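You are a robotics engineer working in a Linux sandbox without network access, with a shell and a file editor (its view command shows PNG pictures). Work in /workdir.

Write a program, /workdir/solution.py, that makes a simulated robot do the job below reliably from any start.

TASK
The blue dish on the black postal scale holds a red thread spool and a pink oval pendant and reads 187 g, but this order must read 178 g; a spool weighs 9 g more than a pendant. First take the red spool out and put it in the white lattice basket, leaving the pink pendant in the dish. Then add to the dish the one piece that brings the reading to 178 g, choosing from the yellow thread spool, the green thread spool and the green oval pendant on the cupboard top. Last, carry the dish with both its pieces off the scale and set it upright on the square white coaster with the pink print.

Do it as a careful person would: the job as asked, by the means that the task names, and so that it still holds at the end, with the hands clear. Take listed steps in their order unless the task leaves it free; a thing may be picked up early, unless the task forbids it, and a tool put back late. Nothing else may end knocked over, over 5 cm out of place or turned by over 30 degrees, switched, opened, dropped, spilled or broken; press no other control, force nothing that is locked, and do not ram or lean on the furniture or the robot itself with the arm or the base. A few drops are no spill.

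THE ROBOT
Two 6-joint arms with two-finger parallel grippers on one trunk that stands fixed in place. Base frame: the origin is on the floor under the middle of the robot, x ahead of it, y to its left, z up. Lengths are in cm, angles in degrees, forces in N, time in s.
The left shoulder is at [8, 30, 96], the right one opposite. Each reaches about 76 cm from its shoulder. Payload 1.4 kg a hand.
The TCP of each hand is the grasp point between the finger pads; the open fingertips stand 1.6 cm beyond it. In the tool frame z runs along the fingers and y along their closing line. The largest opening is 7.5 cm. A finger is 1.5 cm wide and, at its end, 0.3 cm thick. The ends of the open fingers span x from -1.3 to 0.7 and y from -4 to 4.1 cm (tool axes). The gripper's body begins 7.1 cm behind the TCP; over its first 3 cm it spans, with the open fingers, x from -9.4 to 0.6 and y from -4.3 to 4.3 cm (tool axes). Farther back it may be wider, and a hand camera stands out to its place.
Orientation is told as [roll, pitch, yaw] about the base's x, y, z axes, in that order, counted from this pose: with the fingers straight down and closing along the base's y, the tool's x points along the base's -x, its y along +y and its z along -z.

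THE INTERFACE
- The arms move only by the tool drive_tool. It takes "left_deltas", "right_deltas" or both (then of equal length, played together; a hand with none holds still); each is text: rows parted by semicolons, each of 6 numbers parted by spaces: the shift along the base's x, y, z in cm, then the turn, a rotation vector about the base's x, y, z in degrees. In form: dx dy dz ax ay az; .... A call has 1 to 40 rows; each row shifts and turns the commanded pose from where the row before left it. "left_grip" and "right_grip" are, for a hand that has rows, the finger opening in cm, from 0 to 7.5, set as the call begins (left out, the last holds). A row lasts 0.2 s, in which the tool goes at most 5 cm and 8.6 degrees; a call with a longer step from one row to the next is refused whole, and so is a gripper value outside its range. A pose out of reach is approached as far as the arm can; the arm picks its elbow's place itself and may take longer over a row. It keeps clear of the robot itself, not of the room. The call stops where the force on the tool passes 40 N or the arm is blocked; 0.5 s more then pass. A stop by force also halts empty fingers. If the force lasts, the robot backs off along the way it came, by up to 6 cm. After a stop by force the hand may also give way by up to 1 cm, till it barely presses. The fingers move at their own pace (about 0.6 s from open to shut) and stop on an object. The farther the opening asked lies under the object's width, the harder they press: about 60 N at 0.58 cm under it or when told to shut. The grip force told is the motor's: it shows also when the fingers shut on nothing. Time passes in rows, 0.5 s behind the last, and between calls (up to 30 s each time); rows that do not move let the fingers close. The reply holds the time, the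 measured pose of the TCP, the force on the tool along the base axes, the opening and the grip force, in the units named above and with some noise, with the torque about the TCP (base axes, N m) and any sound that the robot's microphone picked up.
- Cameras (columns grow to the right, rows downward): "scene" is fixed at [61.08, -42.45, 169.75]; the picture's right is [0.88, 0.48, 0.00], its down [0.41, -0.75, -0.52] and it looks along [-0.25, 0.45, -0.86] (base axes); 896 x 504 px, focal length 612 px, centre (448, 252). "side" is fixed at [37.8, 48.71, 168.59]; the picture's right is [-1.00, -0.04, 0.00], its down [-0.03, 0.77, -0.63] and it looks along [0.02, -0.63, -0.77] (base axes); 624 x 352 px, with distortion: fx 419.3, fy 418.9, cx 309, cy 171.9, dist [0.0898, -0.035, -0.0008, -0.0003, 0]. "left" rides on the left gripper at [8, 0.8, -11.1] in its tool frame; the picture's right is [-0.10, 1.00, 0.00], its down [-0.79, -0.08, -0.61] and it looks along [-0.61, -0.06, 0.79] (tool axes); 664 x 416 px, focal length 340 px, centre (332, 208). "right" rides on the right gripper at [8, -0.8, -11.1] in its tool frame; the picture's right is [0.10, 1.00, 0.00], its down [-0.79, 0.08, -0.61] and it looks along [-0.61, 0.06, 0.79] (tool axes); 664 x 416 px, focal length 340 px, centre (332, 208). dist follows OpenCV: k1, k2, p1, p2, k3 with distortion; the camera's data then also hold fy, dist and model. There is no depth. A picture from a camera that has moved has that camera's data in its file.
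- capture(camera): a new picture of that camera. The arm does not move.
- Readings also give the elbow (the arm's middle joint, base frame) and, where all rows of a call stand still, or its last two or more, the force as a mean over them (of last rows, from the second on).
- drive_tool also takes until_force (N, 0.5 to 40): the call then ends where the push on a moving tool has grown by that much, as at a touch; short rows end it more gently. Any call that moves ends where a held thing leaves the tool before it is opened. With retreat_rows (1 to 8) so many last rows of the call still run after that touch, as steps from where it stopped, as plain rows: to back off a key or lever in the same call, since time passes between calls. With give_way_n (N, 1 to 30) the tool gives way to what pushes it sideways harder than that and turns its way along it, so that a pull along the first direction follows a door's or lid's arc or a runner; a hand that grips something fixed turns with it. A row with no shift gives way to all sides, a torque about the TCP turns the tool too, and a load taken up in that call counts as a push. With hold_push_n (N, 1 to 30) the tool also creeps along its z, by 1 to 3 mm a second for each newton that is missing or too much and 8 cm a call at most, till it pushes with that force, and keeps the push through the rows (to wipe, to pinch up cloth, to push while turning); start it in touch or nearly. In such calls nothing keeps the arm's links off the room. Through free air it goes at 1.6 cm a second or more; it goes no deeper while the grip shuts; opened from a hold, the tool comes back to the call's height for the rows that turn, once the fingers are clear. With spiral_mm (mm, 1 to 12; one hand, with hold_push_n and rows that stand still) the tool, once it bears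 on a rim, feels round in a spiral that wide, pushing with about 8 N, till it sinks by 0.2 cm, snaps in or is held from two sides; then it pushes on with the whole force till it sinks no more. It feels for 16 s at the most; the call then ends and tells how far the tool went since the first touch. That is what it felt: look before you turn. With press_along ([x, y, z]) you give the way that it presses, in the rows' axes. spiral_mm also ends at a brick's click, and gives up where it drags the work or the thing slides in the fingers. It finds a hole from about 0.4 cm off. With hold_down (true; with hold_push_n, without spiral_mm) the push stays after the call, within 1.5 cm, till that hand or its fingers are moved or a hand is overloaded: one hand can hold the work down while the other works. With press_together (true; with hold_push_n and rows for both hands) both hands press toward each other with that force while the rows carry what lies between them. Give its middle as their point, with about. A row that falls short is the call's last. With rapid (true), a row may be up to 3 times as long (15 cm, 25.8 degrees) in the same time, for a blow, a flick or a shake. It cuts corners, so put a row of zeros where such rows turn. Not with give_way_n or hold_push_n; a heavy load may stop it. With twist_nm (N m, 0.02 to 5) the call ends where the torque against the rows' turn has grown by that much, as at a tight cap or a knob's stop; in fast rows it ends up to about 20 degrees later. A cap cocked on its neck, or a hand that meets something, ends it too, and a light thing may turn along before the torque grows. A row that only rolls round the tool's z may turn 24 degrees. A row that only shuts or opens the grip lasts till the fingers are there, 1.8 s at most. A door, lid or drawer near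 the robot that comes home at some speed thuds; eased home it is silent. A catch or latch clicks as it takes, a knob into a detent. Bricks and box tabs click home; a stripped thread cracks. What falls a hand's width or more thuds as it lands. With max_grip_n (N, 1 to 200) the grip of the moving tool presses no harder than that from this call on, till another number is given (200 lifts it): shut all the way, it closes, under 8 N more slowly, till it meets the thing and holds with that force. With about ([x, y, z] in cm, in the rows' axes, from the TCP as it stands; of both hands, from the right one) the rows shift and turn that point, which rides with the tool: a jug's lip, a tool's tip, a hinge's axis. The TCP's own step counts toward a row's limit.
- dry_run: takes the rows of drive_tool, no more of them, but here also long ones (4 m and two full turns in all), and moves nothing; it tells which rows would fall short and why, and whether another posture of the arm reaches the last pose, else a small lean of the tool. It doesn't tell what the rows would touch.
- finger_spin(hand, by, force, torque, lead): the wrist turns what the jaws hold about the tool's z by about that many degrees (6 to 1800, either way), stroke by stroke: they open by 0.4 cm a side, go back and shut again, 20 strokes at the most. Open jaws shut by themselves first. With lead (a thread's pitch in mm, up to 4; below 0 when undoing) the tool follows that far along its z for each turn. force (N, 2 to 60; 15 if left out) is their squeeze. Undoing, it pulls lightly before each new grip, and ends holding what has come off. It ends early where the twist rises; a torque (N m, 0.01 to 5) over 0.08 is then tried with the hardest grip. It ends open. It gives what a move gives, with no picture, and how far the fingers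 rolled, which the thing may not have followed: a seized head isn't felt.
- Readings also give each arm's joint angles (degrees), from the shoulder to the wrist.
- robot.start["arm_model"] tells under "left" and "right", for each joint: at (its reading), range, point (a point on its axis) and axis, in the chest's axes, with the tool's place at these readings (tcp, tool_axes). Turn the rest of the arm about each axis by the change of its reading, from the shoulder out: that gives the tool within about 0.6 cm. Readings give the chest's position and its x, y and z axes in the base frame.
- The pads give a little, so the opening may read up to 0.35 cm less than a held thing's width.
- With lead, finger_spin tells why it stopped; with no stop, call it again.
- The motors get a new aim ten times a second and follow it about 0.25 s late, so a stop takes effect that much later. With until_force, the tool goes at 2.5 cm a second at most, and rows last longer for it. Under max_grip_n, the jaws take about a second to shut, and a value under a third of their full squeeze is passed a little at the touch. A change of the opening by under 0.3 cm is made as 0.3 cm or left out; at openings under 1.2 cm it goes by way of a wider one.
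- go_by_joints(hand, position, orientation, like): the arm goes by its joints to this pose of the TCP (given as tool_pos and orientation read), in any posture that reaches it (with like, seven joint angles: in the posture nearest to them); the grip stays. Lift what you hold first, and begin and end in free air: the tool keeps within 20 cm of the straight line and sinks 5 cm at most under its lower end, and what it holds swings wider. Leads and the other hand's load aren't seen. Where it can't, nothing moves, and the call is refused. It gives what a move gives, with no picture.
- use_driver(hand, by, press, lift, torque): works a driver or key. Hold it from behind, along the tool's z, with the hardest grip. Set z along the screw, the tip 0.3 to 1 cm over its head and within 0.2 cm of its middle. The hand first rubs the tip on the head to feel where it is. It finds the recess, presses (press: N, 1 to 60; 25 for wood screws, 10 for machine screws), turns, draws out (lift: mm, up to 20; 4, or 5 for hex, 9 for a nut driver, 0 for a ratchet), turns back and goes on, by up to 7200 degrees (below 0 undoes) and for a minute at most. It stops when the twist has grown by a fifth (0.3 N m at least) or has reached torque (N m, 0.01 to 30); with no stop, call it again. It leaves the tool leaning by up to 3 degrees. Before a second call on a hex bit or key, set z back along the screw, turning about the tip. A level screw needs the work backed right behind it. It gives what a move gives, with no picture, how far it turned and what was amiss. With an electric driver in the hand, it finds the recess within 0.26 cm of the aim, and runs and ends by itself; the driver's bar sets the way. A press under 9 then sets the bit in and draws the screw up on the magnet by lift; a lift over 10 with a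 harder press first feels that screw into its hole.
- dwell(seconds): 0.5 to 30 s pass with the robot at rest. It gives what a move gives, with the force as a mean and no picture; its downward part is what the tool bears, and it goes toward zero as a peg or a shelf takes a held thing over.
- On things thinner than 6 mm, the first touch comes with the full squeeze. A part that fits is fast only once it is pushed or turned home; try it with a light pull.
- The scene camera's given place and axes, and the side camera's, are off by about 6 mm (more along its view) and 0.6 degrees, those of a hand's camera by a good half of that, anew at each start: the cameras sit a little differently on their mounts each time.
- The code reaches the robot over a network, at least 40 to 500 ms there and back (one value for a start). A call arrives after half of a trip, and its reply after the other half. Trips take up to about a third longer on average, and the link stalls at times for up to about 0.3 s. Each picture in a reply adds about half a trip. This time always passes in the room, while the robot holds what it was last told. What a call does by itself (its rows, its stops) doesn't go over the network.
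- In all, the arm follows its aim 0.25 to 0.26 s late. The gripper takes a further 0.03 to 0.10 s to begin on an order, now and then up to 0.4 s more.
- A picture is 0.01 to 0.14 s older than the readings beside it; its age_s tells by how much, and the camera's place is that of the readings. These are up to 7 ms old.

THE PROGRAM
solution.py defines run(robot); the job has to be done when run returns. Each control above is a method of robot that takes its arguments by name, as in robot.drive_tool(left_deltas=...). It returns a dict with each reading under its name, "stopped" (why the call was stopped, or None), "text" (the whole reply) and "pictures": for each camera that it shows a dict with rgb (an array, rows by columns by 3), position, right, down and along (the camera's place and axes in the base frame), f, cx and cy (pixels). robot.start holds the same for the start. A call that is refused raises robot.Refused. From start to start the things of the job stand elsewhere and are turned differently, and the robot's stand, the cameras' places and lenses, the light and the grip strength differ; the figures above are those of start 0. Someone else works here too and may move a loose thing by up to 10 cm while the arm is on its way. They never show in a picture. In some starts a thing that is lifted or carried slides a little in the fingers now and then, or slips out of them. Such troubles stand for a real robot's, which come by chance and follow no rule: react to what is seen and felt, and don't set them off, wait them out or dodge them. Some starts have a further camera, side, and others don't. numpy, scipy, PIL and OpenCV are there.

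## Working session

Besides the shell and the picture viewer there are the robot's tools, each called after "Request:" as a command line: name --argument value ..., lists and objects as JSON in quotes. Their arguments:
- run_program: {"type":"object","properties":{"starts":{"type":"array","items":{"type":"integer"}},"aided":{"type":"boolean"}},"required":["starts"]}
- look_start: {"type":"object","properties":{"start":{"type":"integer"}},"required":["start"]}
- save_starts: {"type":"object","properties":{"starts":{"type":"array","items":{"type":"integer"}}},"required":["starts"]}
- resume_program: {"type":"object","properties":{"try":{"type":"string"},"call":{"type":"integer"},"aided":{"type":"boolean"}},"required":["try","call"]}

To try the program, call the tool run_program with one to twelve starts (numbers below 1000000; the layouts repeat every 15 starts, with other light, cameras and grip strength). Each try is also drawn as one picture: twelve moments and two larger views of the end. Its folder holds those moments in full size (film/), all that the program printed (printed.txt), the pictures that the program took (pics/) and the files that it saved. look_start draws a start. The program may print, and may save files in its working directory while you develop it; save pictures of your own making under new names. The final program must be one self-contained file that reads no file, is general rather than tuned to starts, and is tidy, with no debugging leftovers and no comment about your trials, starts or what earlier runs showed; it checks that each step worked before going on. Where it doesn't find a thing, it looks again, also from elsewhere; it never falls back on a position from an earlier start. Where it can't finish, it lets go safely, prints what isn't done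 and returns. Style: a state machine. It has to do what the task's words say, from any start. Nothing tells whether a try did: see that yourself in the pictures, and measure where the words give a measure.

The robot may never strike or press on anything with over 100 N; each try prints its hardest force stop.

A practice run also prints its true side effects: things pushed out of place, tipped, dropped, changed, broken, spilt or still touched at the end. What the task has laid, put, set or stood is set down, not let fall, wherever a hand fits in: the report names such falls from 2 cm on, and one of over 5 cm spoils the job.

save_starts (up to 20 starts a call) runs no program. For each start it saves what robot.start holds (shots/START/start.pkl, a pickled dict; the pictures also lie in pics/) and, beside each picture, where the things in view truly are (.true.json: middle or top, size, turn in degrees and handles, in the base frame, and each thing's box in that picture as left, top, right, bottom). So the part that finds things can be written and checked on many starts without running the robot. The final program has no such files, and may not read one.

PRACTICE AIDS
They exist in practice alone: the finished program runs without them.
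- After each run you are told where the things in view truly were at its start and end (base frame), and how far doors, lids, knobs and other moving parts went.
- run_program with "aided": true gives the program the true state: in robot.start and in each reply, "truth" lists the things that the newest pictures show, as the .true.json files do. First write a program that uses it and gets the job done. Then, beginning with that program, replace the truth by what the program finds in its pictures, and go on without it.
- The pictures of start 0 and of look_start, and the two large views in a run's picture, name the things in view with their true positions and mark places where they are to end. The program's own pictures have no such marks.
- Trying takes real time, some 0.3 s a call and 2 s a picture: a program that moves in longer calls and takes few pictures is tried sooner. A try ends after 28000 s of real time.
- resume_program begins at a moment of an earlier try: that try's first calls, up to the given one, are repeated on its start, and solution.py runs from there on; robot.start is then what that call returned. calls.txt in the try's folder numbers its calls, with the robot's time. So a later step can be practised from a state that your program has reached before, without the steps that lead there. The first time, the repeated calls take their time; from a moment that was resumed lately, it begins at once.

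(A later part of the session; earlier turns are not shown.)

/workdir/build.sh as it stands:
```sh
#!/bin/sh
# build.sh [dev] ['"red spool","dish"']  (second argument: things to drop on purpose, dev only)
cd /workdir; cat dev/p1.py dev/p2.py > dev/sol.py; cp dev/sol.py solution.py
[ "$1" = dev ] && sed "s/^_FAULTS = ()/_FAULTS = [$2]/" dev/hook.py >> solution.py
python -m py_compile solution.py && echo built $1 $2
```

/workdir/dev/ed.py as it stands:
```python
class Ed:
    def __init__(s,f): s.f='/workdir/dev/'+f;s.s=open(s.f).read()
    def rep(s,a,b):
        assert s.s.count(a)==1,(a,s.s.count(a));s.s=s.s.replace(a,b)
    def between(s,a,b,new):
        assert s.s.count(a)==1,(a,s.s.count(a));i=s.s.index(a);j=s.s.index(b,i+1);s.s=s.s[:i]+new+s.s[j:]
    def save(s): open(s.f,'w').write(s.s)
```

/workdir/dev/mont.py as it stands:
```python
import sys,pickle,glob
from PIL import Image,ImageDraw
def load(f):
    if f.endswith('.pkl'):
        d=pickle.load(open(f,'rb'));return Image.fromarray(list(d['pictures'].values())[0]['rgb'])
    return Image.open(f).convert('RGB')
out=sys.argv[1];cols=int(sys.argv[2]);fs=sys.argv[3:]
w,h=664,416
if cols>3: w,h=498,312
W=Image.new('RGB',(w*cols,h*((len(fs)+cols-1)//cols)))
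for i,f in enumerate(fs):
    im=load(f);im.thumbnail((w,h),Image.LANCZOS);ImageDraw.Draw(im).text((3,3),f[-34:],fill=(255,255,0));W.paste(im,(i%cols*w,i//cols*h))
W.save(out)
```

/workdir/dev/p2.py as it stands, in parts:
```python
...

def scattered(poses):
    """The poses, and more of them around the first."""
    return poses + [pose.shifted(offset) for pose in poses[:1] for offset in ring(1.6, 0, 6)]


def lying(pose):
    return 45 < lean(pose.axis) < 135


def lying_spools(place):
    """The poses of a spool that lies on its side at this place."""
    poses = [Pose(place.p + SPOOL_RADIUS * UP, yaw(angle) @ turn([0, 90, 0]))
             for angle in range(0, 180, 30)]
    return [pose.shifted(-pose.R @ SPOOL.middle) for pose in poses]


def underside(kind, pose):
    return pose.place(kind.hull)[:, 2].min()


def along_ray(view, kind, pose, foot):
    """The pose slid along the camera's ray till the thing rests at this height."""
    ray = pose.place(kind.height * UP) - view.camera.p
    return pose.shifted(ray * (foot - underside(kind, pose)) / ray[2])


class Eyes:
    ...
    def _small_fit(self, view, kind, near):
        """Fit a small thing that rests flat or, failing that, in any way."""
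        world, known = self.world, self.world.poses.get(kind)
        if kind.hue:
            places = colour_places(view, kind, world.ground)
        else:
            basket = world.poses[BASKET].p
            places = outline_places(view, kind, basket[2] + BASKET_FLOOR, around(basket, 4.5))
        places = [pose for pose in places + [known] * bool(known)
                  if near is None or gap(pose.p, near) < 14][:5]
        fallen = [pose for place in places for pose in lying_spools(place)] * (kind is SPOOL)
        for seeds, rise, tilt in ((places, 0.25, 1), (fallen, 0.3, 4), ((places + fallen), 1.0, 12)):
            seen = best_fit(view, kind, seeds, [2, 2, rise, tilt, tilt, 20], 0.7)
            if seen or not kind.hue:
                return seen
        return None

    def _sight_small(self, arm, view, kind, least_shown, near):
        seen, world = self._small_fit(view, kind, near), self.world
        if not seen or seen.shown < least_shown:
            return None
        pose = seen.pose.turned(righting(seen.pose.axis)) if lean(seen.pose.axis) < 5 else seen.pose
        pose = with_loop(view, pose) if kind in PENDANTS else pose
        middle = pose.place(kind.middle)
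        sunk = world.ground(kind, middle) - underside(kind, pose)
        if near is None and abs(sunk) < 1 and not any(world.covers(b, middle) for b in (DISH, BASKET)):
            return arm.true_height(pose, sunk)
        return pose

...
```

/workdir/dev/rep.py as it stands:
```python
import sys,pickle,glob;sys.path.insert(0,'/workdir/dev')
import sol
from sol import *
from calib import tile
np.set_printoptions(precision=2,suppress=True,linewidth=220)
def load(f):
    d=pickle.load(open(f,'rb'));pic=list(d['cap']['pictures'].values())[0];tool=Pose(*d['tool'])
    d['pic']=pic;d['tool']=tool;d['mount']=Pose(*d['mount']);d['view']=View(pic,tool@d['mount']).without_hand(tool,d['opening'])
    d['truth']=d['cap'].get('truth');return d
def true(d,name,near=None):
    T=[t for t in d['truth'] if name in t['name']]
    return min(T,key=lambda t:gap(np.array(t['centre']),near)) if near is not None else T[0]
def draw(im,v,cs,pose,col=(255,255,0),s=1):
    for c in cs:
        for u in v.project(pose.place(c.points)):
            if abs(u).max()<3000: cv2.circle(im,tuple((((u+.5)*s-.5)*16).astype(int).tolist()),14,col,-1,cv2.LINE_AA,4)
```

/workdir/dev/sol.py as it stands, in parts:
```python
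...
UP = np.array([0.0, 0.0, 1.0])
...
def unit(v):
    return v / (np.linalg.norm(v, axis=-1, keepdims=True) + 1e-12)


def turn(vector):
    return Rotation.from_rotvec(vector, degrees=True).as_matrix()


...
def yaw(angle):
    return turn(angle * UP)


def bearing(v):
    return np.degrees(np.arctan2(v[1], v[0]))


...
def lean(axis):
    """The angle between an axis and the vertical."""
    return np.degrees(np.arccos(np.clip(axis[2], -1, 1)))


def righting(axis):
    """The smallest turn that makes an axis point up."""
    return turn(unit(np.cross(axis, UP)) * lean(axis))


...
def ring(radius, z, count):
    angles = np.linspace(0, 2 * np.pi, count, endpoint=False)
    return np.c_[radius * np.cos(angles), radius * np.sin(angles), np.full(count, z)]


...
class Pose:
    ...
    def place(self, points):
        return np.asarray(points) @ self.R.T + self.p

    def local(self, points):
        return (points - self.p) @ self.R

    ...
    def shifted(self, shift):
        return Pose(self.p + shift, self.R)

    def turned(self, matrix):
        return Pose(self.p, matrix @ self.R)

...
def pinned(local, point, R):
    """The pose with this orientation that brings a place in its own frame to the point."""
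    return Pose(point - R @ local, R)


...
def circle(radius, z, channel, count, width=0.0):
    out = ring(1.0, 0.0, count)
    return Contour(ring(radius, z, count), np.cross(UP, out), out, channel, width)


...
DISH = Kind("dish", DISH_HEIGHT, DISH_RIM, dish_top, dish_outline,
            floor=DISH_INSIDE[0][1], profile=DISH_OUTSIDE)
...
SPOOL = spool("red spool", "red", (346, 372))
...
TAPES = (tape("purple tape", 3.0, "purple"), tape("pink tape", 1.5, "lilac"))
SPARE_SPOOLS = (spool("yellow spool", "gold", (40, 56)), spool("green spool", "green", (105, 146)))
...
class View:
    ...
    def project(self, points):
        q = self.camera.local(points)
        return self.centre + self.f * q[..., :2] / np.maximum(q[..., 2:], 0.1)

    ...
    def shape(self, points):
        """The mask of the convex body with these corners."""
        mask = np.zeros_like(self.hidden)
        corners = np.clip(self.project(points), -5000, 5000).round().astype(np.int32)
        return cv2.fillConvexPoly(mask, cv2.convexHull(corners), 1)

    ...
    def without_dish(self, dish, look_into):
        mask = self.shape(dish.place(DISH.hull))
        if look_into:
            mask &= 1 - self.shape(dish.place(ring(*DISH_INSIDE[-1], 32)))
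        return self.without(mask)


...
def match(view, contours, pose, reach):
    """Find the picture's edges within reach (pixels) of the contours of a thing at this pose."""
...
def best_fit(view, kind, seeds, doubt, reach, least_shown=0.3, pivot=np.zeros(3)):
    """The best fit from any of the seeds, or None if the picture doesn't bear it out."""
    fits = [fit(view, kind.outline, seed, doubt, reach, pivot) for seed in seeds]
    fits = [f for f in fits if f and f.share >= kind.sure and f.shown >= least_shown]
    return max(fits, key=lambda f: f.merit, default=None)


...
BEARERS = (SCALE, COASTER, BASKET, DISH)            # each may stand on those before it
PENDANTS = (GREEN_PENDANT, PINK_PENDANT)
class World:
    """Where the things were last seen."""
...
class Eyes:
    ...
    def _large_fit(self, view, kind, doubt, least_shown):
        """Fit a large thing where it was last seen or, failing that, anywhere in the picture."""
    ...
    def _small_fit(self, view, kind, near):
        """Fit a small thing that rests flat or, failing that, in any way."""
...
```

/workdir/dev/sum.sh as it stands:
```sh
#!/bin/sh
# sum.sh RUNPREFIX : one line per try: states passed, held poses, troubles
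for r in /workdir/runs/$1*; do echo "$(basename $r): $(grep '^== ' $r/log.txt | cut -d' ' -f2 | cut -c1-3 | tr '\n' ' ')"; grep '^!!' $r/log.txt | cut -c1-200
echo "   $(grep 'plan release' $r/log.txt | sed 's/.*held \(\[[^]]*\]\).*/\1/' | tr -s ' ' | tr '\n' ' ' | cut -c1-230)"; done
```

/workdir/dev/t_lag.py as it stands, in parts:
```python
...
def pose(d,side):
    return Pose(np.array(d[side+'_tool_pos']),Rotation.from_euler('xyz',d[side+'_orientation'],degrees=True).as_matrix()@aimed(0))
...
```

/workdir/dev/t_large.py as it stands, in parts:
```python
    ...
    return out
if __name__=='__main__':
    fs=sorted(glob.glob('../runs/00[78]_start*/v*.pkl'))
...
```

```bash
cd /workdir; dev/sum.sh 011; grep -h 'sound\|heard' runs/011*/log.txt | head; sed -n '/== take the red/,/== choose/p' runs/011_start34/log.txt | cut -c1-190 | grep -v twist
```

```text
011_start33: sur cho che sea app tak car set che cho che sea app tak car set che cho che sea app tak car set che cho fin 
   [1.9 0. 3.28] [1.88 0. 3.3 ] [1.87 0.01 3.31] [0.54 0. 1.82] [0.54 0.01 1.82] [0.54 0.01 1.82] [ 2.94 -4.5 3.73] [ 2.94 -4.52 3.73] [ 2.95 -4.49 3.71] 
011_start34: sur cho che sea app app tak car set che cho che sea app tak car set che cho che sea app tak car set che cho fin 
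   [0.97 0.01 3.79] [ 0.98 -0.01 3.77] [ 1. -0.01 3.76] [0.09 0.01 1.9 ] [0.09 0.01 1.9 ] [0.09 0. 1.9 ] [ 0.9 -4.55 4.62] [ 0.89 -4.44 4.56] [ 0.88 -4.24 4.36] 
011_start35: sur cho che sea app tak car set che cho che sea app tak app tak car set che cho che sea app tak car set che cho fin 
   [1.75 0.07 3.83] [1.71 0.07 3.84] [1.69 0.08 3.86] [ 0.1 -0.01 1.79] [ 0.1 -0. 1.79] [ 0.1 -0. 1.79] [ 1.05 -4.64 5.02] [ 1.06 -4.67 5.05] [ 1.05 -4.69 5.09] 
011_start36: sur cho che sea app tak car set che cho che sea app tak car set che cho che sea app tak car set che cho fin 
   [1.44 0.02 3.61] [1.41 0.02 3.62] [1.4 0.01 3.64] [ 0.31 -0. 1.92] [0.32 0. 1.92] [0.32 0. 1.92] [ 1.16 -4.47 4.56] [ 1.16 -4.47 4.56] [ 1.16 -4.47 4.56] 
011_start37: sur cho che sea app app tak car set che cho che sea app tak car set che cho che sea app tak car set che cho fin 
   [1.57 0.07 3.84] [1.52 0.07 3.84] [1.52 0.06 3.85] [0.46 0. 1.95] [0.46 0.01 1.95] [0.46 0.01 1.95] [ 2.39 -4.71 4.33] [ 2.52 -4.49 4.19] [ 2.54 -4.43 4.13] 
011_start39: sur cho che sea app app tak car set che cho che sea app tak car set che cho che sea app tak car set che cho fin 
   [ 1.82 -0.01 3.99] [ 1.77 -0. 4. ] [1.76 0.01 4.02] [0.39 0.01 1.88] [0.39 0.01 1.88] [0.39 0.01 1.88] [ 2.84 -4.66 3.81] [ 2.82 -4.6 3.83] [ 2.84 -4.52 3.78] 
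011_start40: sur cho che sea app tak car set che cho che sea app tak app tak car set che cho che sea app tak car set che cho fin 
   [1.67 0.04 3.79] [1.64 0.02 3.8 ] [1.62 0.02 3.82] [-0.01 0. 1.67] [-0.01 0. 1.67] [-0.01 0.01 1.67] [ 1.03 -4.79 4.93] [ 1.04 -4.66 4.73] [ 1.03 -4.65 4.72] 
011_start41: sur cho che sea app tak car set che cho che sea app tak car set che cho che sea app tak car set che cho fin 
   [ 1.31 -0. 3.68] [ 1.28 -0. 3.68] [ 1.24 -0. 3.68] [0.33 0.01 1.91] [0.33 0.02 1.91] [0.33 0.02 1.91] [ 0.82 -4.67 4.85] [ 0.8 -4.66 4.83] [ 0.8 -4.67 4.84] 
011_start42: sur cho che sea app tak car set che cho che sea app tak car set che cho che sea app tak car set che cho fin 
   [1.54 0.04 3.82] [1.51 0.04 3.83] [1.5 0.05 3.84] [0.42 0. 1.81] [ 0.41 -0. 1.81] [ 0.41 -0. 1.81] [ 1.09 -4.59 5.14] [ 1.1 -4.62 5.18] [ 1.09 -4.65 5.21] 
011_start43: sur cho che sea app tak car set che cho che sea app che sea app tak car set che cho che sea app tak car set che cho fin 
   [ 1.8 -0.01 3.86] [ 1.77 -0.01 3.87] [ 1.76 -0. 3.88] [ 0.07 -0.02 1.77] [ 0.08 -0.02 1.77] [ 0.08 -0.02 1.77] [ 0.97 -4.62 4.81] [ 0.94 -4.6 4.77] [ 0.96 -4.62 4.8 ] 
011_start44: sur cho che sea app tak car set che cho che sea app tak car set che cho che sea app tak car set che cho fin 
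   [1.33 0.02 4.1 ] [1.28 0.02 4.1 ] [1.25 0.03 4.12] [ 0.14 -0.02 1.73] [ 0.14 -0.01 1.73] [ 0.14 -0.01 1.73] [ 1.08 -4.66 4.93] [ 1.08 -4.66 4.93] [ 1.08 -4.66 4.93] 
011_start45: sur cho che sea app tak car set che cho che sea app tak car set che cho che sea app tak car set che cho fin 
   [1.53 0.04 3.64] [1.48 0.03 3.64] [1.47 0.02 3.66] [0.21 0.02 2.05] [0.21 0.03 2.06] [0.2 0.03 2.05] [ 0.96 -4.69 4.99] [ 0.96 -4.69 4.99] [ 0.96 -4.69 4.99] 
== take the red spool in the basket cpu 1.9
#18 t28.9 r 4 d [ 0.11  0.06 -2.13] 1deg -> [51.73 -8.02 97.05] F [-1.7, -0.6, 0.6] w 4.21 0.1 {'until_force': 20.0}  
#19 t30.4 r 3 d [-0.08 -0.05 -1.28] 0deg -> [51.61 -8.05 95.33] F [2.3, 0.8, 1.8] w 4.21 0.0 {'until_force': 20.0}  
#20 t31.6 r 2 d [ 0.01 -0.03 -1.  ] 1deg -> [51.49 -8.15 93.5 ] F [4.8, 2.2, 1.2] w 4.21 0.0 {'until_force': 20.0}  
   lowered, off [-0.13 -0.05 -0.99] 1.3deg
#21 capture v007_right
   fit dish [52.62 -5.96 86.9 ] lean 0.1 share 0.92 shown 0.83
   fit red spool [52.02 -7.8  87.23] lean 0.5 share 0.77 shown 0.77
#22 t33.3 r 2 d [ 0.06  0.09 -1.01] 1deg -> [51.62 -8.   92.45] F [5.9, 3.3, 0.9] w 4.21 0.1 {'until_force': 20.0}  
#23 t34.3 r 1 d [-0.01 -0.   -0.47] 0deg -> [51.62 -7.99 92.15] F [6.0, 2.2, 1.2] w 4.21 0.0 {'until_force': 20.0}  
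#24 t35.3 r 1 d [-0.01 -0.01 -0.4 ] 0deg -> [51.62 -7.97 91.88] F [5.1, 1.9, 0.3] w 4.21 0.0 {'until_force': 20.0}  
#25 t36.3 r 1 d [-0.01 -0.02 -0.4 ] 0deg -> [51.61 -7.99 91.84] F [-4.1, -1.6, -1.3] w 4.21 0.0 {'until_force': 20.0}  
#26 t37.3 r 1 d [-0.01 -0.01 -0.4 ] 0deg -> [51.69 -7.92 91.85] F [5.7, 1.8, 2.1] w 4.21 0.1 {'until_force': 20.0}  
#27 t38.3 r 1 d [-0.06 -0.06 -0.4 ] 1deg -> [51.73 -8.09 91.75] F [-5.1, -1.3, -0.5] w 4.21 0.1 {'until_force': 20.0}  
#28 t39.3 r 1 d [-0.09  0.06 -0.4 ] 0deg -> [51.54 -8.03 90.99] F [-4.8, -2.8, -0.2] w 4.21 0.0 {'until_force': 20.0}  
   lowered, off [-0.06 -0.02 -0.52] 0.5deg
#29 capture v008_right
   fit dish [52.82 -5.69 86.67] lean 0.5 share 0.92 shown 0.67
   fit red spool [52.32 -7.58 87.17] lean 1.5 share 0.78 shown 0.62
#30 t41.0 r 1 d [0. 0. 0.] 0deg -> [51.65 -7.99 90.95] F [-4.4, -1.8, -1.2] w 2.62 56.9 {'right_grip': 0.0}  
#31 t42.8 r 5 d [0. 0. 3.] 0deg -> [51.43 -8.04 93.5 ] F [-7.1, -3.3, -2.3] w 2.62 56.9   
#32 capture v009_right
   fit red spool [52.19 -7.66 89.67] lean 0.6 share 0.75 shown 0.82
== carry the red spool in the basket cpu 2.3
   plan release [ 47.87 -24.97  89.12] heading -14 az 7 lean 27 held [0.97 0.01 3.79] [ 6.24 26.64 25.22] foot [2.35 0.98 0.3 ]
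#33 t45.3 r 3 d [0.   0.   3.74] 0deg -> [51.54 -8.06 97.64] F [-11.5, -5.3, -5.2] w 2.62 56.9   
#34 t48.7 r 13 d [ -4.6  -17.29  -0.36] 40deg -> [ 46.91 -25.27  96.69] F [0.6, 1.8, -1.0] w 2.62 56.3   
#35 capture v010_right
   fit red spool [ 47.7  -25.45  92.85] lean 1.0 share 0.78 shown 0.82
   fit basket [ 46.96 -26.04  85.16] lean 0.4 share 0.93 shown 0.90
   fit purple tape [ 46.3  -22.72  85.04] lean 0.3 share 0.80 shown 0.83
   fit pink tape [ 47.93 -28.66  85.07] lean 0.3 share 0.94 shown 1.00
   plan release [ 48.58 -24.85  89.1 ] heading -14 az 7 lean 27 held [ 0.98 -0.01  3.77] [ 6.34 26.62 25.23] foot [2.36 0.97 0.3 ]
== set_down the red spool in the basket cpu 3.5
#36 t50.9 r 1 d [0.72 0.04 0.  ] 1deg -> [ 47.42 -25.24  97.18] F [-5.2, -0.9, -0.9] w 2.62 57.0   
#37 t52.1 r 2 d [ 0.16  0.01 -1.09] 1deg -> [ 47.71 -25.15  96.49] F [-2.6, -0.3, 1.0] w 2.62 56.9 {'until_force': 20.0}  
#38 t53.3 r 2 d [-0.04 -0.05 -1.  ] 1deg -> [ 47.67 -25.31  95.25] F [2.0, 0.7, 2.7] w 2.62 56.9 {'until_force': 20.0}  
   lowered, off [ 0.01 -0.08  0.25] 0.4deg
#39 capture v011_right
   fit red spool [ 48.46 -25.56  91.25] lean 0.4 share 0.67 shown 0.82
   fit basket [ 47.   -25.97  84.98] lean 1.6 share 0.93 shown 0.91
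   fit purple tape [ 46.01 -22.68  85.08] lean 0.3 share 0.77 shown 0.83
   fit pink tape [ 47.69 -28.63  84.98] lean 1.3 share 1.00 shown 1.00
   plan release [ 48.25 -24.91  89.1 ] heading -14 az 7 lean 27 held [ 1.   -0.01  3.76] [ 6.39 26.68 25.21] foot [2.35 0.87 0.3 ]
#40 t55.6 r 2 d [ 0.14  0.22 -0.98] 2deg -> [ 47.8  -25.13  93.72] F [3.5, -0.1, 0.8] w 2.62 57.0 {'until_force': 20.0}  
#41 t56.8 r 2 d [ 0.39  0.18 -0.8 ] 1deg -> [ 48.17 -24.98  92.96] F [2.6, 0.1, 0.6] w 2.62 56.7 {'until_force': 20.0}  
   lowered, off [-0.08 -0.07 -0.34] 0.4deg
#42 t58.3 r 3 d [ 0.06  0.05 -1.83] 0deg -> [ 48.39 -24.83  91.78] F [0.1, -0.7, 1.1] w 2.62 57.6 {'until_force': 20.0}  
#43 t59.6 r 2 d [-0.09 -0.05 -1.24] 1deg -> [ 48.32 -24.86  90.58] F [2.0, 0.0, 2.6] w 2.62 56.6 {'until_force': 20.0}  
#44 t60.8 r 2 d [-0.05 -0.03 -0.64] 0deg -> [ 48.61 -24.88  90.38] F [1.2, -0.2, 4.3] w 2.62 57.2 {'until_force': 20.0}  
#45 t61.9 r 1 d [-0.25 -0.02 -0.54] 1deg -> [ 48.74 -24.77  90.34] F [-2.9, -1.1, 4.3] w 2.62 57.1 {'until_force': 20.0}  
#46 t62.9 r 1 d [-0.34 -0.09 -0.52] 1deg -> [ 48.76 -24.83  90.33] F [-1.3, -0.1, 5.3] w 2.62 57.1 {'until_force': 20.0}  
#47 t63.9 r 1 d [-0.35 -0.05 -0.51] 1deg -> [ 48.83 -24.65  90.14] F [-4.8, -0.9, 2.3] w 2.62 57.0 {'until_force': 20.0}  
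#48 t65.1 r 2 d [-0.4  -0.18 -0.42] 1deg -> [ 48.1  -24.8   88.87] F [0.9, 1.4, 5.1] w 2.62 56.7 {'until_force': 20.0}  
   lowered, off [-0.15  0.11 -0.43] 1.3deg
#49 t66.3 r 1 d [0. 0. 0.] 0deg -> [ 47.9  -24.84  88.58] F [-0.5, 0.4, 2.8] w 3.73 0.1 {'right_grip': 3.7}  
#50 t68.5 r 7 d [0.01 0.04 4.  ] 0deg -> [ 46.63 -25.11  90.64] F [-0.4, 0.0, -2.8] w 3.73 0.1   
#51 t70.3 r 5 d [0.   0.   7.56] 0deg -> [ 46.93 -25.07  98.4 ] F [-4.7, -0.9, -3.6] w 3.73 0.0   
== check the red spool in the basket cpu 4.3
#52 t72.3 r 6 d [-1.5  -0.58 -0.2 ] 24deg -> [ 45.32 -25.73  98.91] F [1.5, 0.6, 0.1] w 7.51 0.0 {'right_grip': 7.5}  
#53 capture v012_right
   fit basket [ 45.12 -26.28  84.96] lean 1.8 share 0.99 shown 0.98
== choose the green pendant in the dish cpu 4.5
```

```bash
cd /workdir && grep -n '^==\|^!!\|capture' runs/009_start21/log.txt | sed -n '1,200p' | awk '{printf "%s | ", $0} END {print ""}' | sed 's/the red spool in the basket//g; s/cpu [0-9.]*//g; s/[0-9]*:#[0-9]* capture//g; s/[0-9]*:==/\n==/g' | cut -c1-160; cd runs/009_start21 && python ../../dev/mont.py /tmp/m.png 2 v012_right.pkl v014_right.jpg v034_right.jpg v038_right.jpg 2>&1 | tail -1
```

```text
== survey   |  v001_scene |  v002_side | 
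== choose   | 
== check   |  v003_right | 
== search   |  v004_right | 
== approach   |  v005_right | 
== approach   |  v006_right | 
== take   |  v007_right |  v008_right |  v009_right | 
== carry   | 80:!! DROPPED red spool 0.11 [51.02 -5.07 96.26] | 81:!! Setback('dropped') | 
== recover   | 
== survey   |  v010_scene |  v011_side | 
== choose   | 
== check   |  v012_right | 
== search   |  v013_right |  v014_right |  v015_left | 
== approach   |  v016_right | 138:!! Setback("the red spool isn't where it was") | 
== recover   | 
== survey   |  v017_scene |  v018_side | 
== choose   | 
== check   |  v019_right | 
== search   |  v020_right |  v021_left | 
== approach   |  v022_right | 186:!! Setback("the red spool isn't where it was") | 
== recover   | 
== survey   |  v023_scene |  v024_side | 
== choose   | 
== check   |  v025_right | 
== search   |  v026_right |  v027_left | 
== approach   |  v028_right | 
== take   |  v029_right |  v030_right |  v031_right | 
== carry   |  v032_right | 
== set_down   |  v033_right | 
== check   |  v034_right | 301:!! Setback(" doesn't show") | 
== recover   | 
== survey   |  v035_scene |  v036_side | 
== choose   | 
== check   |  v037_right | 
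== search   |  v038_right | 
== approach   |  v039_right | 344:!! Setback("the right arm doesn't reach there") | 
== recover   | 
== survey   |  v040_scene |  v041_side | 
== choose   | 
== check   |  v042_right | 
== search   |  v043_right | 
== approach   |  v044_right | 
== take   |  v045_right | 
== approach   |  v046_right | 410:!! Setback("the red spool isn't where it was") | 
== recover   | 
== finish   | 
KeyError: 'pictures'
```

```bash
cd /workdir/runs/009_start21 && rm -f /tmp/m.png && python ../../dev/mont.py /tmp/m.png 2 v013_right.jpg v028_right.jpg v034_right.jpg v038_right.jpg; ls -la /tmp/m.png
```

```text
-rw-r--r-- 1 agent agent 1116134 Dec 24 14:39 /tmp/m.png
```

View /tmp/m.png

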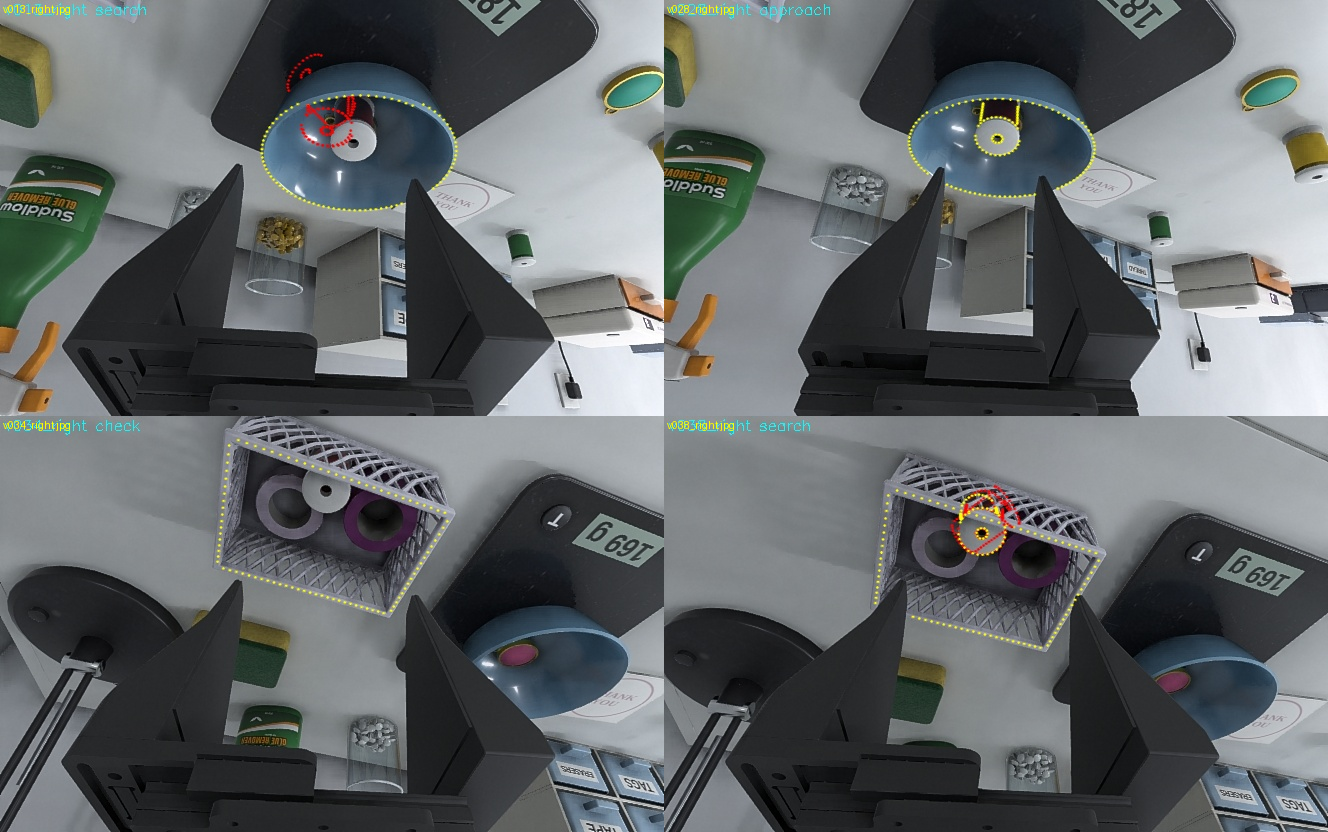

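```bash
cd /workdir/dev && cat > t_tumble.py <<'EOF'
from rep import *
import time
fs=sorted(glob.glob('/workdir/runs/009_*/v*.pkl'))
n=0
for f in fs:
    d=load(f)
    T=[t for t in d['truth'] or [] if t['name']=='thread spool' and t['centre'][1]<10]
    if T and d['state'] in('search','approach','take','check'):
        if n==0: print(T[0])
        n+=1
        print(f[14:],d['state'],T[0]['centre'],T[0].get('tilt'),T[0].get('turn'))
EOF
python t_tumble.py | cut -c1-400 | awk 'NR==1 || NR%3==0' | head -50; grep -h 'grip.: 0.0' ../runs/01[01]*/log.txt | sed 's/.* w \([0-9.]*\) .*/\1/' | sort -n | uniq -c | awk '{printf "%s:%s ",$2,$1}'
```

```text
{'name': 'thread spool', 'centre': [52.2, -2.8, 89.3], 'size': [2.8, 2.8, 4.3], 'yaw': -94.0, 'tilt': 0, 'foot_top_z': [87.2, 91.5]}
009_start10/v004_right.pkl search [52.2, -2.8, 89.3] 0 None
009_start10/v007_right.pkl take [52.2, -2.8, 89.3] 0 None
009_start10/v012_right.pkl check [44.6, -12.8, 86.4] 90 None
009_start10/v017_right.pkl check [44.6, -12.8, 86.4] 90 None
009_start10/v022_right.pkl search [44.6, -12.8, 86.4] 90 None
009_start10/v029_right.pkl check [44.6, -12.8, 86.4] 90 None
009_start21/v004_right.pkl search [52.2, -2.8, 89.3] 0 None
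009_start21/v007_right.pkl take [52.2, -2.8, 89.3] 0 None
009_start21/v012_right.pkl check [51.7, -2.0, 89.6] 17 None
009_start21/v015_left.pkl search [51.7, -2.0, 89.6] 17 None
009_start21/v020_right.pkl search [51.7, -2.0, 89.6] 17 None
009_start21/v025_right.pkl check [51.7, -2.0, 89.6] 17 None
009_start21/v028_right.pkl approach [51.7, -2.0, 89.6] 17 None
009_start21/v031_right.pkl take [51.5, -2.0, 92.0] 16 None
009_start21/v038_right.pkl search [44.4, -21.7, 87.4] 0 None
009_start21/v043_right.pkl search [44.4, -21.7, 87.4] 0 None
009_start21/v046_right.pkl approach [44.4, -21.7, 87.4] 0 None
009_start22/v005_right.pkl approach [52.2, -7.8, 89.3] 0 None
009_start22/v008_right.pkl take [52.1, -8.1, 91.4] 1 None
009_start22/v013_right.pkl approach [54.5, -13.2, 88.2] 90 None
009_start22/v018_right.pkl check [53.7, -43.9, 86.4] 90 None
009_start22/v021_right.pkl approach [53.7, -43.9, 86.4] 90 None
009_start22/v024_right.pkl approach [53.7, -43.6, 86.4] 90 None
009_start22/v027_right.pkl approach [53.7, -44.3, 86.4] 90 None
009_start22/v030_right.pkl approach [53.7, -44.6, 86.4] 90 None
009_start22/v033_right.pkl approach [53.7, -44.8, 86.4] 90 None
009_start22/v036_right.pkl approach [53.7, -44.8, 86.4] 90 None
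009_start22/v039_right.pkl approach [53.7, -45.1, 86.4] 90 None
009_start22/v044_right.pkl approach [53.7, -45.1, 86.4] 90 None
009_start22/v047_right.pkl approach [53.5, -45.2, 86.4] 90 None
009_start22/v050_right.pkl approach [53.4, -45.3, 86.4] 90 None
009_start22/v053_right.pkl approach [53.2, -45.3, 86.4] 90 None
009_start22/v058_right.pkl approach [53.2, -45.3, 86.4] 90 None
009_start22/v061_right.pkl approach [53.3, -45.7, 86.4] 90 None
009_start22/v064_right.pkl approach [53.3, -45.9, 86.4] 90 None
009_start22/v067_right.pkl approach [53.3, -46.0, 86.4] 90 None
009_start22/v072_right.pkl approach [53.3, -46.0, 86.4] 90 None
0.36:1 0.38:1 0.39:2 0.4:1 0.43:1 0.48:1 0.49:1 0.51:1 0.53:1 0.55:2 0.56:1 0.58:1 0.59:1 0.6:1 0.61:1 0.62:1 0.63:2 0.65:1 2.62:1 2.65:5 2.66:7 2.67:7 2.69:1 3.22:6 3.23:5 3.24:7 3.25:2 3.26:1 
```

```bash
cd /workdir && grep -h 'fit red spool' runs/01[01]*/log.txt | sed 's/.*share \([0-9.]*\) .*/\1/' | sort -n | uniq -c | awk '{printf "%s:%s ",$2,$1}'; echo; grep -h 'fit green pendant' runs/01[01]*/log.txt | sed 's/.*share \([0-9.]*\) .*/\1/' | sort -n | uniq -c | awk '{printf "%s:%s ",$2,$1}'; echo;  grep -h 'fit pink pendant' runs/01[01]*/log.txt | sed 's/.*share \([0-9.]*\) .*/\1/' | sort -n | uniq -c | awk '{printf "%s:%s ",$2,$1}'; echo; grep -h NOFIT runs/01[01]*/log.txt | awk '{print $2,$3}' | sed 's/ [0-9]*$//' | sort | uniq -c
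cd dev && cat > t_tumble.py <<'EOF'
from rep import *
import time
KINDS={k.name:k for k in (*BEARERS,SPOOL,*PENDANTS,*TAPES,*SPARE_SPOOLS)}
def setup(d):
    w=World();w.poses={KINDS[n]:Pose(*p) for n,p in d['world'].items()}
    e=object.__new__(Eyes);e.world=w;return w,e
if __name__=='__main__':
  fs=sorted(f for p in sys.argv[1:] for f in glob.glob('/workdir/runs/%s/v*.pkl'%p))
  ims=[];last=None
  for f in fs:
    d=load(f)
    T=[t for t in d['truth'] or [] if t['name']=='thread spool' and t['centre'][1]<14]
    if not(T and d['state'] in('search','approach','take') and d['held'] is None and T[0]['tilt']>3): continue
    t=T[0]
    if t['centre'][1]<-44: continue
    w,e=setup(d);w.poses.pop(SPOOL,None);v=d['view']
    s=e._large_fit(v,DISH,[2,2,.5,1.5,1.5,10],.45)
    if s: w.poses[DISH]=s.pose
    v=v.without_dish(w.poses[DISH],True)
    t0=time.process_time();s=e._small_fit(v,SPOOL,None);dt=time.process_time()-t0
    print(f[14:],d['state'],t['centre'],t['tilt'],'%.1fs'%dt,*(('err',s.pose.place(SPOOL.middle)-t['centre'],'lean %.0f brg %.0f share %.2f shown %.2f'%(lean(s.pose.axis),bearing(s.pose.axis),s.share,s.shown)) if s else ('NONE',)))
    im=d['pic']['rgb'].copy();u=v.project(np.array(t['centre'])).astype(int);im=cv2.resize(im,None,fx=2,fy=2)
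    if s: draw(im,v,SPOOL.outline(s.pose.local(v.camera.p)),s.pose,s=2)
    im=cv2.copyMakeBorder(im,110,110,110,110,0);c=im[max(0,2*u[1]):2*u[1]+220,max(0,2*u[0]):2*u[0]+220].copy()
    if c.shape[:2]==(220,220): cv2.putText(c,f[-22:-4],(2,12),0,.4,(0,255,255));ims.append(c)
  ims=ims[:30];ims+=[np.zeros_like(ims[0])]*(-len(ims)%6)
  cv2.imwrite('/tmp/m.png',np.vstack([np.hstack(ims[i:i+6]) for i in range(0,len(ims),6)])[:,:,::-1])
EOF
python t_tumble.py '009_*' | cut -c1-170
```

```text
0.56:1 0.59:2 0.62:1 0.64:1 0.65:3 0.66:2 0.67:6 0.68:4 0.69:5 0.70:5 0.71:2 0.72:3 0.73:8 0.74:4 0.75:8 0.76:6 0.77:5 0.78:5 0.79:12 0.80:6 0.81:9 0.82:4 0.83:9 0.84:6 0.85:7 0.86:6 0.87:3 0.88:4 0.89:5 0.90:4 0.91:4 0.92:1 
0.74:1 0.75:1 0.78:3 0.79:3 0.80:6 0.81:5 0.82:13 0.83:13 0.84:7 0.85:23 0.86:7 0.87:2 0.88:10 0.89:4 0.90:8 0.92:3 0.93:2 0.94:9 0.96:11 0.97:10 0.99:12 1.00:4 
0.60:1 0.61:4 0.62:1 0.64:1 0.67:1 0.68:2 0.69:1 0.70:1 0.72:2 0.75:2 0.76:2 0.78:5 0.79:4 0.81:9 0.82:10 0.83:11 0.84:2 0.85:3 0.86:5 0.87:1 0.88:1 0.89:2 0.90:2 0.97:3 0.98:2 1.00:5 
     62 coaster
     16 dish
     96 green spool
     86 pink pendant
      1 red spool
      8 scale
     78 yellow spool
009_start10/v013_right.pkl search [44.6, -12.8, 86.4] 90 0.0s NONE
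009_start10/v014_right.pkl search [44.6, -12.8, 86.4] 90 0.1s err [ 0.16 -0.21 -0.42] lean 97 brg 3 share 0.85 shown 1.00
009_start10/v018_right.pkl search [44.6, -12.8, 86.4] 90 0.1s err [-0.18 -0.3  -0.46] lean 98 brg 4 share 0.85 shown 1.00
009_start10/v022_right.pkl search [44.6, -12.8, 86.4] 90 0.1s err [ 0.25 -0.17 -0.43] lean 97 brg 4 share 0.86 shown 1.00
009_start10/v026_right.pkl search [44.6, -12.8, 86.4] 90 0.1s err [ 0.26 -0.13 -0.45] lean 96 brg 4 share 0.86 shown 1.00
009_start10/v030_right.pkl search [44.6, -12.8, 86.4] 90 0.1s err [ 0.22 -0.13 -0.37] lean 96 brg 4 share 0.85 shown 1.00
009_start21/v013_right.pkl search [51.7, -2.0, 89.6] 17 0.0s NONE
009_start21/v014_right.pkl search [51.7, -2.0, 89.6] 17 0.0s NONE
009_start21/v015_left.pkl search [51.7, -2.0, 89.6] 17 0.1s err [ 0.01 -0.68 -0.5 ] lean 91 brg 110 share 0.63 shown 0.72
009_start21/v016_right.pkl approach [51.7, -2.0, 89.6] 17 0.0s NONE
009_start21/v020_right.pkl search [51.7, -2.0, 89.6] 17 0.0s NONE
009_start21/v021_left.pkl search [51.7, -2.0, 89.6] 17 0.1s err [-0.63 -0.51 -1.31] lean 93 brg 104 share 0.56 shown 0.75
009_start21/v022_right.pkl approach [51.7, -2.0, 89.6] 17 0.0s NONE
009_start21/v026_right.pkl search [51.7, -2.0, 89.6] 17 0.0s NONE
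009_start21/v027_left.pkl search [51.7, -2.0, 89.6] 17 0.1s err [-0.89 -0.15 -1.11] lean 92 brg 108 share 0.56 shown 0.74
009_start21/v028_right.pkl approach [51.7, -2.0, 89.6] 17 0.1s err [-0.39 -0.12  0.2 ] lean 14 brg -136 share 0.83 shown 0.83
009_start21/v029_right.pkl take [51.7, -2.0, 89.6] 17 0.1s err [-0.12  0.12  0.17] lean 16 brg -138 share 0.81 shown 0.84
009_start21/v030_right.pkl take [51.7, -2.0, 89.6] 17 0.1s err [ 0.24  0.22 -0.07] lean 15 brg -155 share 0.56 shown 0.62
009_start22/v012_right.pkl search [54.5, -13.2, 88.2] 90 0.1s err [ 0.1   0.06 -0.16] lean 95 brg 4 share 0.86 shown 1.00
009_start22/v013_right.pkl approach [54.5, -13.2, 88.2] 90 0.1s err [ 0.26 -0.06  0.17] lean 94 brg 3 share 0.84 shown 1.00
009_start22/v014_right.pkl take [54.6, -14.1, 88.2] 90 0.1s err [-0.04  0.41  0.03] lean 93 brg 4 share 0.82 shown 1.00
009_start22/v015_right.pkl take [54.5, -15.6, 87.5] 84 0.1s err [0.13 0.36 0.3 ] lean 88 brg 4 share 0.79 shown 0.77
009_start22/v019_right.pkl search [53.7, -43.9, 86.4] 90 0.0s NONE
009_start22/v020_right.pkl search [53.7, -43.9, 86.4] 90 0.1s err [ 0.08 -0.26 -0.23] lean 86 brg 175 share 0.85 shown 1.00
009_start22/v021_right.pkl approach [53.7, -43.9, 86.4] 90 0.1s err [ 0.15 -0.18  0.01] lean 95 brg -3 share 0.85 shown 1.00
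009_start22/v022_right.pkl take [53.7, -43.9, 86.4] 90 0.1s err [ 0.02 -0.1   0.23] lean 95 brg -3 share 0.82 shown 1.00
009_start22/v023_right.pkl take [53.7, -43.9, 86.4] 90 0.1s err [0.16 0.23 0.24] lean 92 brg -2 share 0.85 shown 0.97
009_start22/v024_right.pkl approach [53.7, -43.6, 86.4] 90 0.1s err [ 0.36 -0.23  0.04] lean 95 brg -3 share 0.84 shown 1.00
009_start22/v025_right.pkl take [53.7, -43.6, 86.4] 90 0.1s err [ 0.06 -0.08  0.02] lean 95 brg -3 share 0.82 shown 1.00
009_start22/v026_right.pkl take [53.7, -43.6, 86.4] 90 0.1s err [0.16 0.14 0.21] lean 92 brg -3 share 0.84 shown 0.97
```

```bash
cd /workdir/dev && cat > t_tmp.py <<'EOF'
from t_tumble import *
ims=[]
for f in ['009_start10/v014_right','009_start22/v013_right','009_start22/v014_right','009_start22/v023_right','009_start21/v029_right','009_start21/v004_right','009_start21/v007_right','009_start21/v008_right']:
    d=load('/workdir/runs/'+f+'.pkl');w,e=setup(d);v=d['view'].without_dish(w.poses[DISH],True)
    s=e._small_fit(v,SPOOL,None);S=4
    im=cv2.resize(d['pic']['rgb'],None,fx=S,fy=S,interpolation=cv2.INTER_CUBIC)
    cs=SPOOL.outline(s.pose.local(v.camera.p))
    (pts,uv,nr),sh,tot=match(v,cs,s.pose,2.5)
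    draw(im,v,cs,s.pose,(0,255,255),s=S)
    err=((v.project(s.pose.place(pts))-uv)*nr).sum(1)
    for u,e_ in zip(uv,err): cv2.circle(im,tuple((((u+.5)*S-.5)).astype(int).tolist()),2,(0,255,0) if abs(e_)<1.2 else (255,255,0),-1)
    u=(v.project(s.pose.place(SPOOL.middle))*S).astype(int);im=cv2.copyMakeBorder(im,200,200,200,200,0)
    ims.append(im[u[1]:u[1]+400,u[0]:u[0]+400])
cv2.imwrite('/tmp/m.png',np.vstack([np.hstack(ims[i:i+4]) for i in range(0,8,4)])[:,:,::-1])
EOF
python t_tmp.py
```

```text
(no output)
```

View /tmp/m.png

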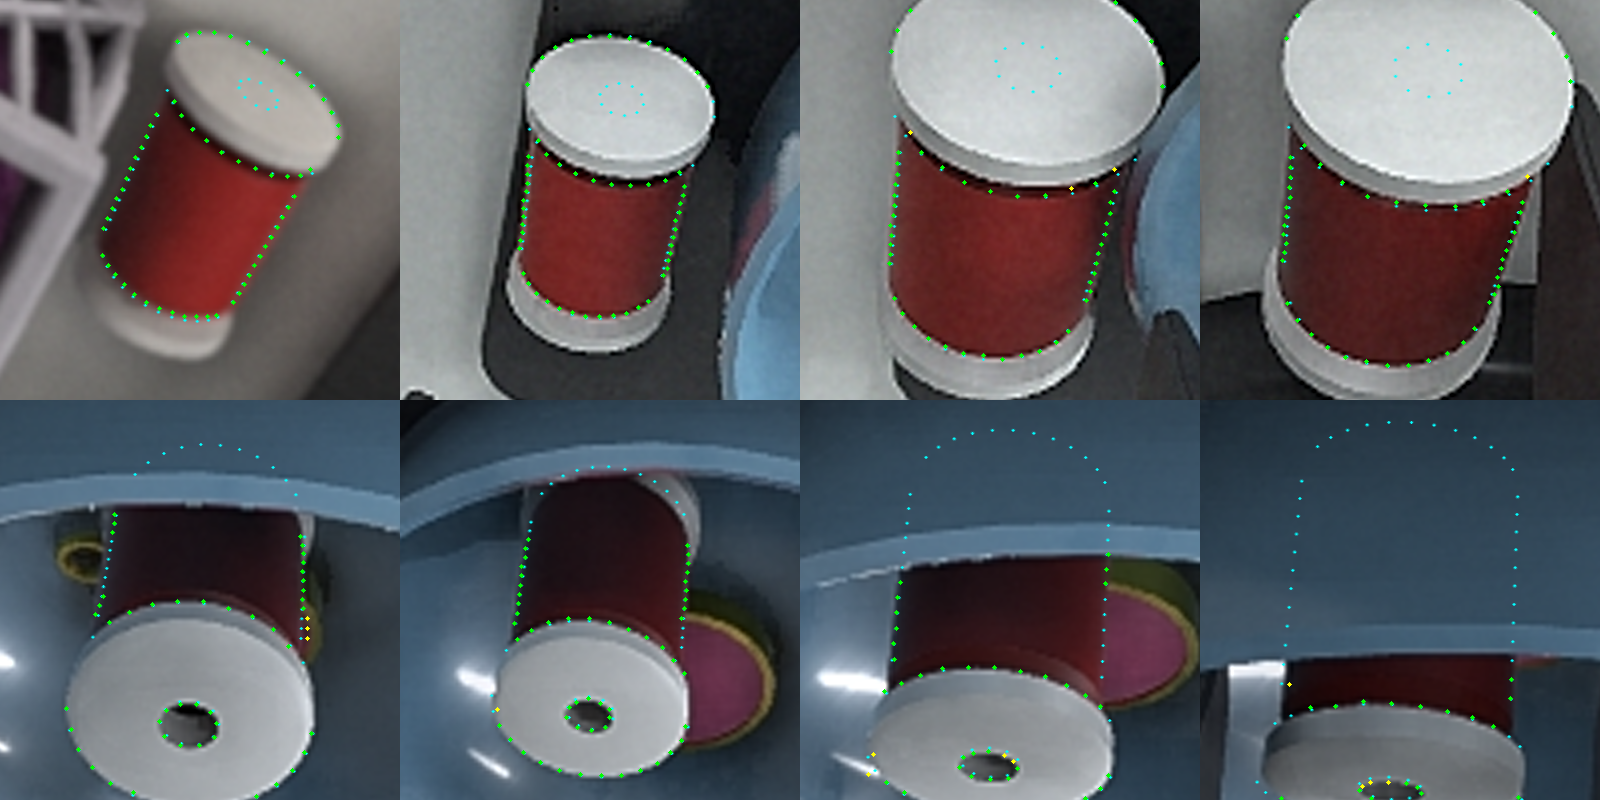

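```bash
cd /workdir/dev && python - <<'EOF'
from ed import Ed
e=Ed('p2.py')
e.between('def scattered(poses):','def underside(', '''def scattered(poses):
    """The poses, and more of them around the first."""
    return poses + [pose.shifted(offset) for pose in poses[:1] for offset in ring(1.6, 0, 6)]


def lying(pose):
    return 55 < lean(pose.axis) < 125


def tumbled_spools(place):
    """The poses of a spool that leans or lies on its side at this place."""
    return [pinned(SPOOL.middle, place.p + rise * UP, yaw(angle) @ turn([0, tilt, 0]))
            for tilt, rise, angles in ((0, 2.15, [0]), (35, 2.4, range(0, 360, 60)),
                                       (90, 1.5, range(0, 180, 30)))
            for angle in angles]


def at_rest(kind, pose):
    """The pose made exactly upright or level, if it nearly is."""
    off = lean(pose.axis)
    excess = off if off < 5 else off - 90 if abs(off - 90) < 9 else 0.0
    level_out = turn(unit(np.cross(pose.axis, UP)) * excess)
    return pinned(kind.middle, pose.place(kind.middle), level_out @ pose.R)


''')
e.between('''        fallen = [pose for place in places for pose in lying_spools(place)]''','''    def _sight_small(''','''        flat = best_fit(view, kind, places, [2, 2, 0.25, 1, 1, 20], 0.7)
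        if not kind.hue or flat and flat.share > 0.7:
            return flat
        if kind is SPOOL:
            places += [pose for place in scattered(places[:2]) for pose in tumbled_spools(place)]
        fallen = best_fit(view, kind, places, [2, 2, 0.7, 12, 12, 20], 0.7, pivot=kind.middle)
        return fallen if not flat or fallen and fallen.merit > flat.merit + 0.15 else flat

''')
e.rep('''        pose = seen.pose.turned(righting(seen.pose.axis)) if lean(seen.pose.axis) < 5 else seen.pose
''','''        pose = at_rest(kind, seen.pose)
''')
e.save()
EOF
cd .. && ./build.sh dev && cd dev && python t_tumble.py '009_*' | cut -c1-170
```

```text
built dev
009_start10/v013_right.pkl search [44.6, -12.8, 86.4] 90 0.0s NONE
009_start10/v014_right.pkl search [44.6, -12.8, 86.4] 90 0.9s err [ 0.17 -0.21 -0.47] lean 97 brg 3 share 0.85 shown 1.00
009_start10/v018_right.pkl search [44.6, -12.8, 86.4] 90 0.9s err [-0.17 -0.29 -0.54] lean 99 brg 4 share 0.85 shown 1.00
009_start10/v022_right.pkl search [44.6, -12.8, 86.4] 90 0.9s err [ 0.25 -0.16 -0.46] lean 97 brg 4 share 0.86 shown 1.00
009_start10/v026_right.pkl search [44.6, -12.8, 86.4] 90 0.9s err [ 0.29 -0.12 -0.51] lean 97 brg 4 share 0.86 shown 1.00
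009_start10/v030_right.pkl search [44.6, -12.8, 86.4] 90 0.9s err [ 0.24 -0.11 -0.45] lean 97 brg 4 share 0.85 shown 1.00
009_start21/v013_right.pkl search [51.7, -2.0, 89.6] 17 0.0s NONE
009_start21/v014_right.pkl search [51.7, -2.0, 89.6] 17 0.0s NONE
009_start21/v015_left.pkl search [51.7, -2.0, 89.6] 17 0.8s err [-0.23 -1.06  0.45] lean 20 brg -161 share 0.97 shown 1.00
009_start21/v016_right.pkl approach [51.7, -2.0, 89.6] 17 0.0s NONE
009_start21/v020_right.pkl search [51.7, -2.0, 89.6] 17 0.0s NONE
009_start21/v021_left.pkl search [51.7, -2.0, 89.6] 17 0.8s err [-0.78 -1.17 -0.34] lean 16 brg -161 share 0.96 shown 1.00
009_start21/v022_right.pkl approach [51.7, -2.0, 89.6] 17 0.0s NONE
009_start21/v026_right.pkl search [51.7, -2.0, 89.6] 17 0.0s NONE
009_start21/v027_left.pkl search [51.7, -2.0, 89.6] 17 0.9s err [-0.77 -1.15 -0.43] lean 16 brg -160 share 0.99 shown 1.00
009_start21/v028_right.pkl approach [51.7, -2.0, 89.6] 17 0.7s err [-0.41 -0.12  0.2 ] lean 14 brg -135 share 0.85 shown 0.84
009_start21/v029_right.pkl take [51.7, -2.0, 89.6] 17 0.6s err [-0.12  0.12  0.17] lean 16 brg -138 share 0.82 shown 0.84
009_start21/v030_right.pkl take [51.7, -2.0, 89.6] 17 0.5s err [ 0.25  0.3  -0.05] lean 19 brg -139 share 0.89 shown 0.60
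009_start22/v012_right.pkl search [54.5, -13.2, 88.2] 90 0.9s err [ 0.08  0.05 -0.14] lean 95 brg 4 share 0.84 shown 1.00
009_start22/v013_right.pkl approach [54.5, -13.2, 88.2] 90 0.9s err [ 0.22 -0.07  0.22] lean 95 brg 3 share 0.84 shown 1.00
009_start22/v014_right.pkl take [54.6, -14.1, 88.2] 90 0.9s err [-0.04  0.41  0.03] lean 93 brg 4 share 0.82 shown 1.00
009_start22/v015_right.pkl take [54.5, -15.6, 87.5] 84 0.8s err [0.14 0.36 0.29] lean 87 brg 4 share 0.81 shown 0.77
009_start22/v019_right.pkl search [53.7, -43.9, 86.4] 90 0.0s NONE
009_start22/v020_right.pkl search [53.7, -43.9, 86.4] 90 0.9s err [ 0.11 -0.28 -0.32] lean 96 brg -5 share 0.85 shown 1.00
009_start22/v021_right.pkl approach [53.7, -43.9, 86.4] 90 0.9s err [ 0.11 -0.18  0.07] lean 95 brg -3 share 0.84 shown 1.00
009_start22/v022_right.pkl take [53.7, -43.9, 86.4] 90 0.9s err [ 0.   -0.09  0.25] lean 95 brg -3 share 0.82 shown 1.00
009_start22/v023_right.pkl take [53.7, -43.9, 86.4] 90 0.8s err [0.15 0.23 0.24] lean 92 brg -2 share 0.85 shown 0.97
009_start22/v024_right.pkl approach [53.7, -43.6, 86.4] 90 0.9s err [ 0.31 -0.23  0.1 ] lean 95 brg -3 share 0.84 shown 1.00
009_start22/v025_right.pkl take [53.7, -43.6, 86.4] 90 0.9s err [ 0.03 -0.09  0.04] lean 95 brg -3 share 0.82 shown 1.00
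009_start22/v026_right.pkl take [53.7, -43.6, 86.4] 90 0.8s err [0.14 0.14 0.22] lean 92 brg -3 share 0.84 shown 0.97
```

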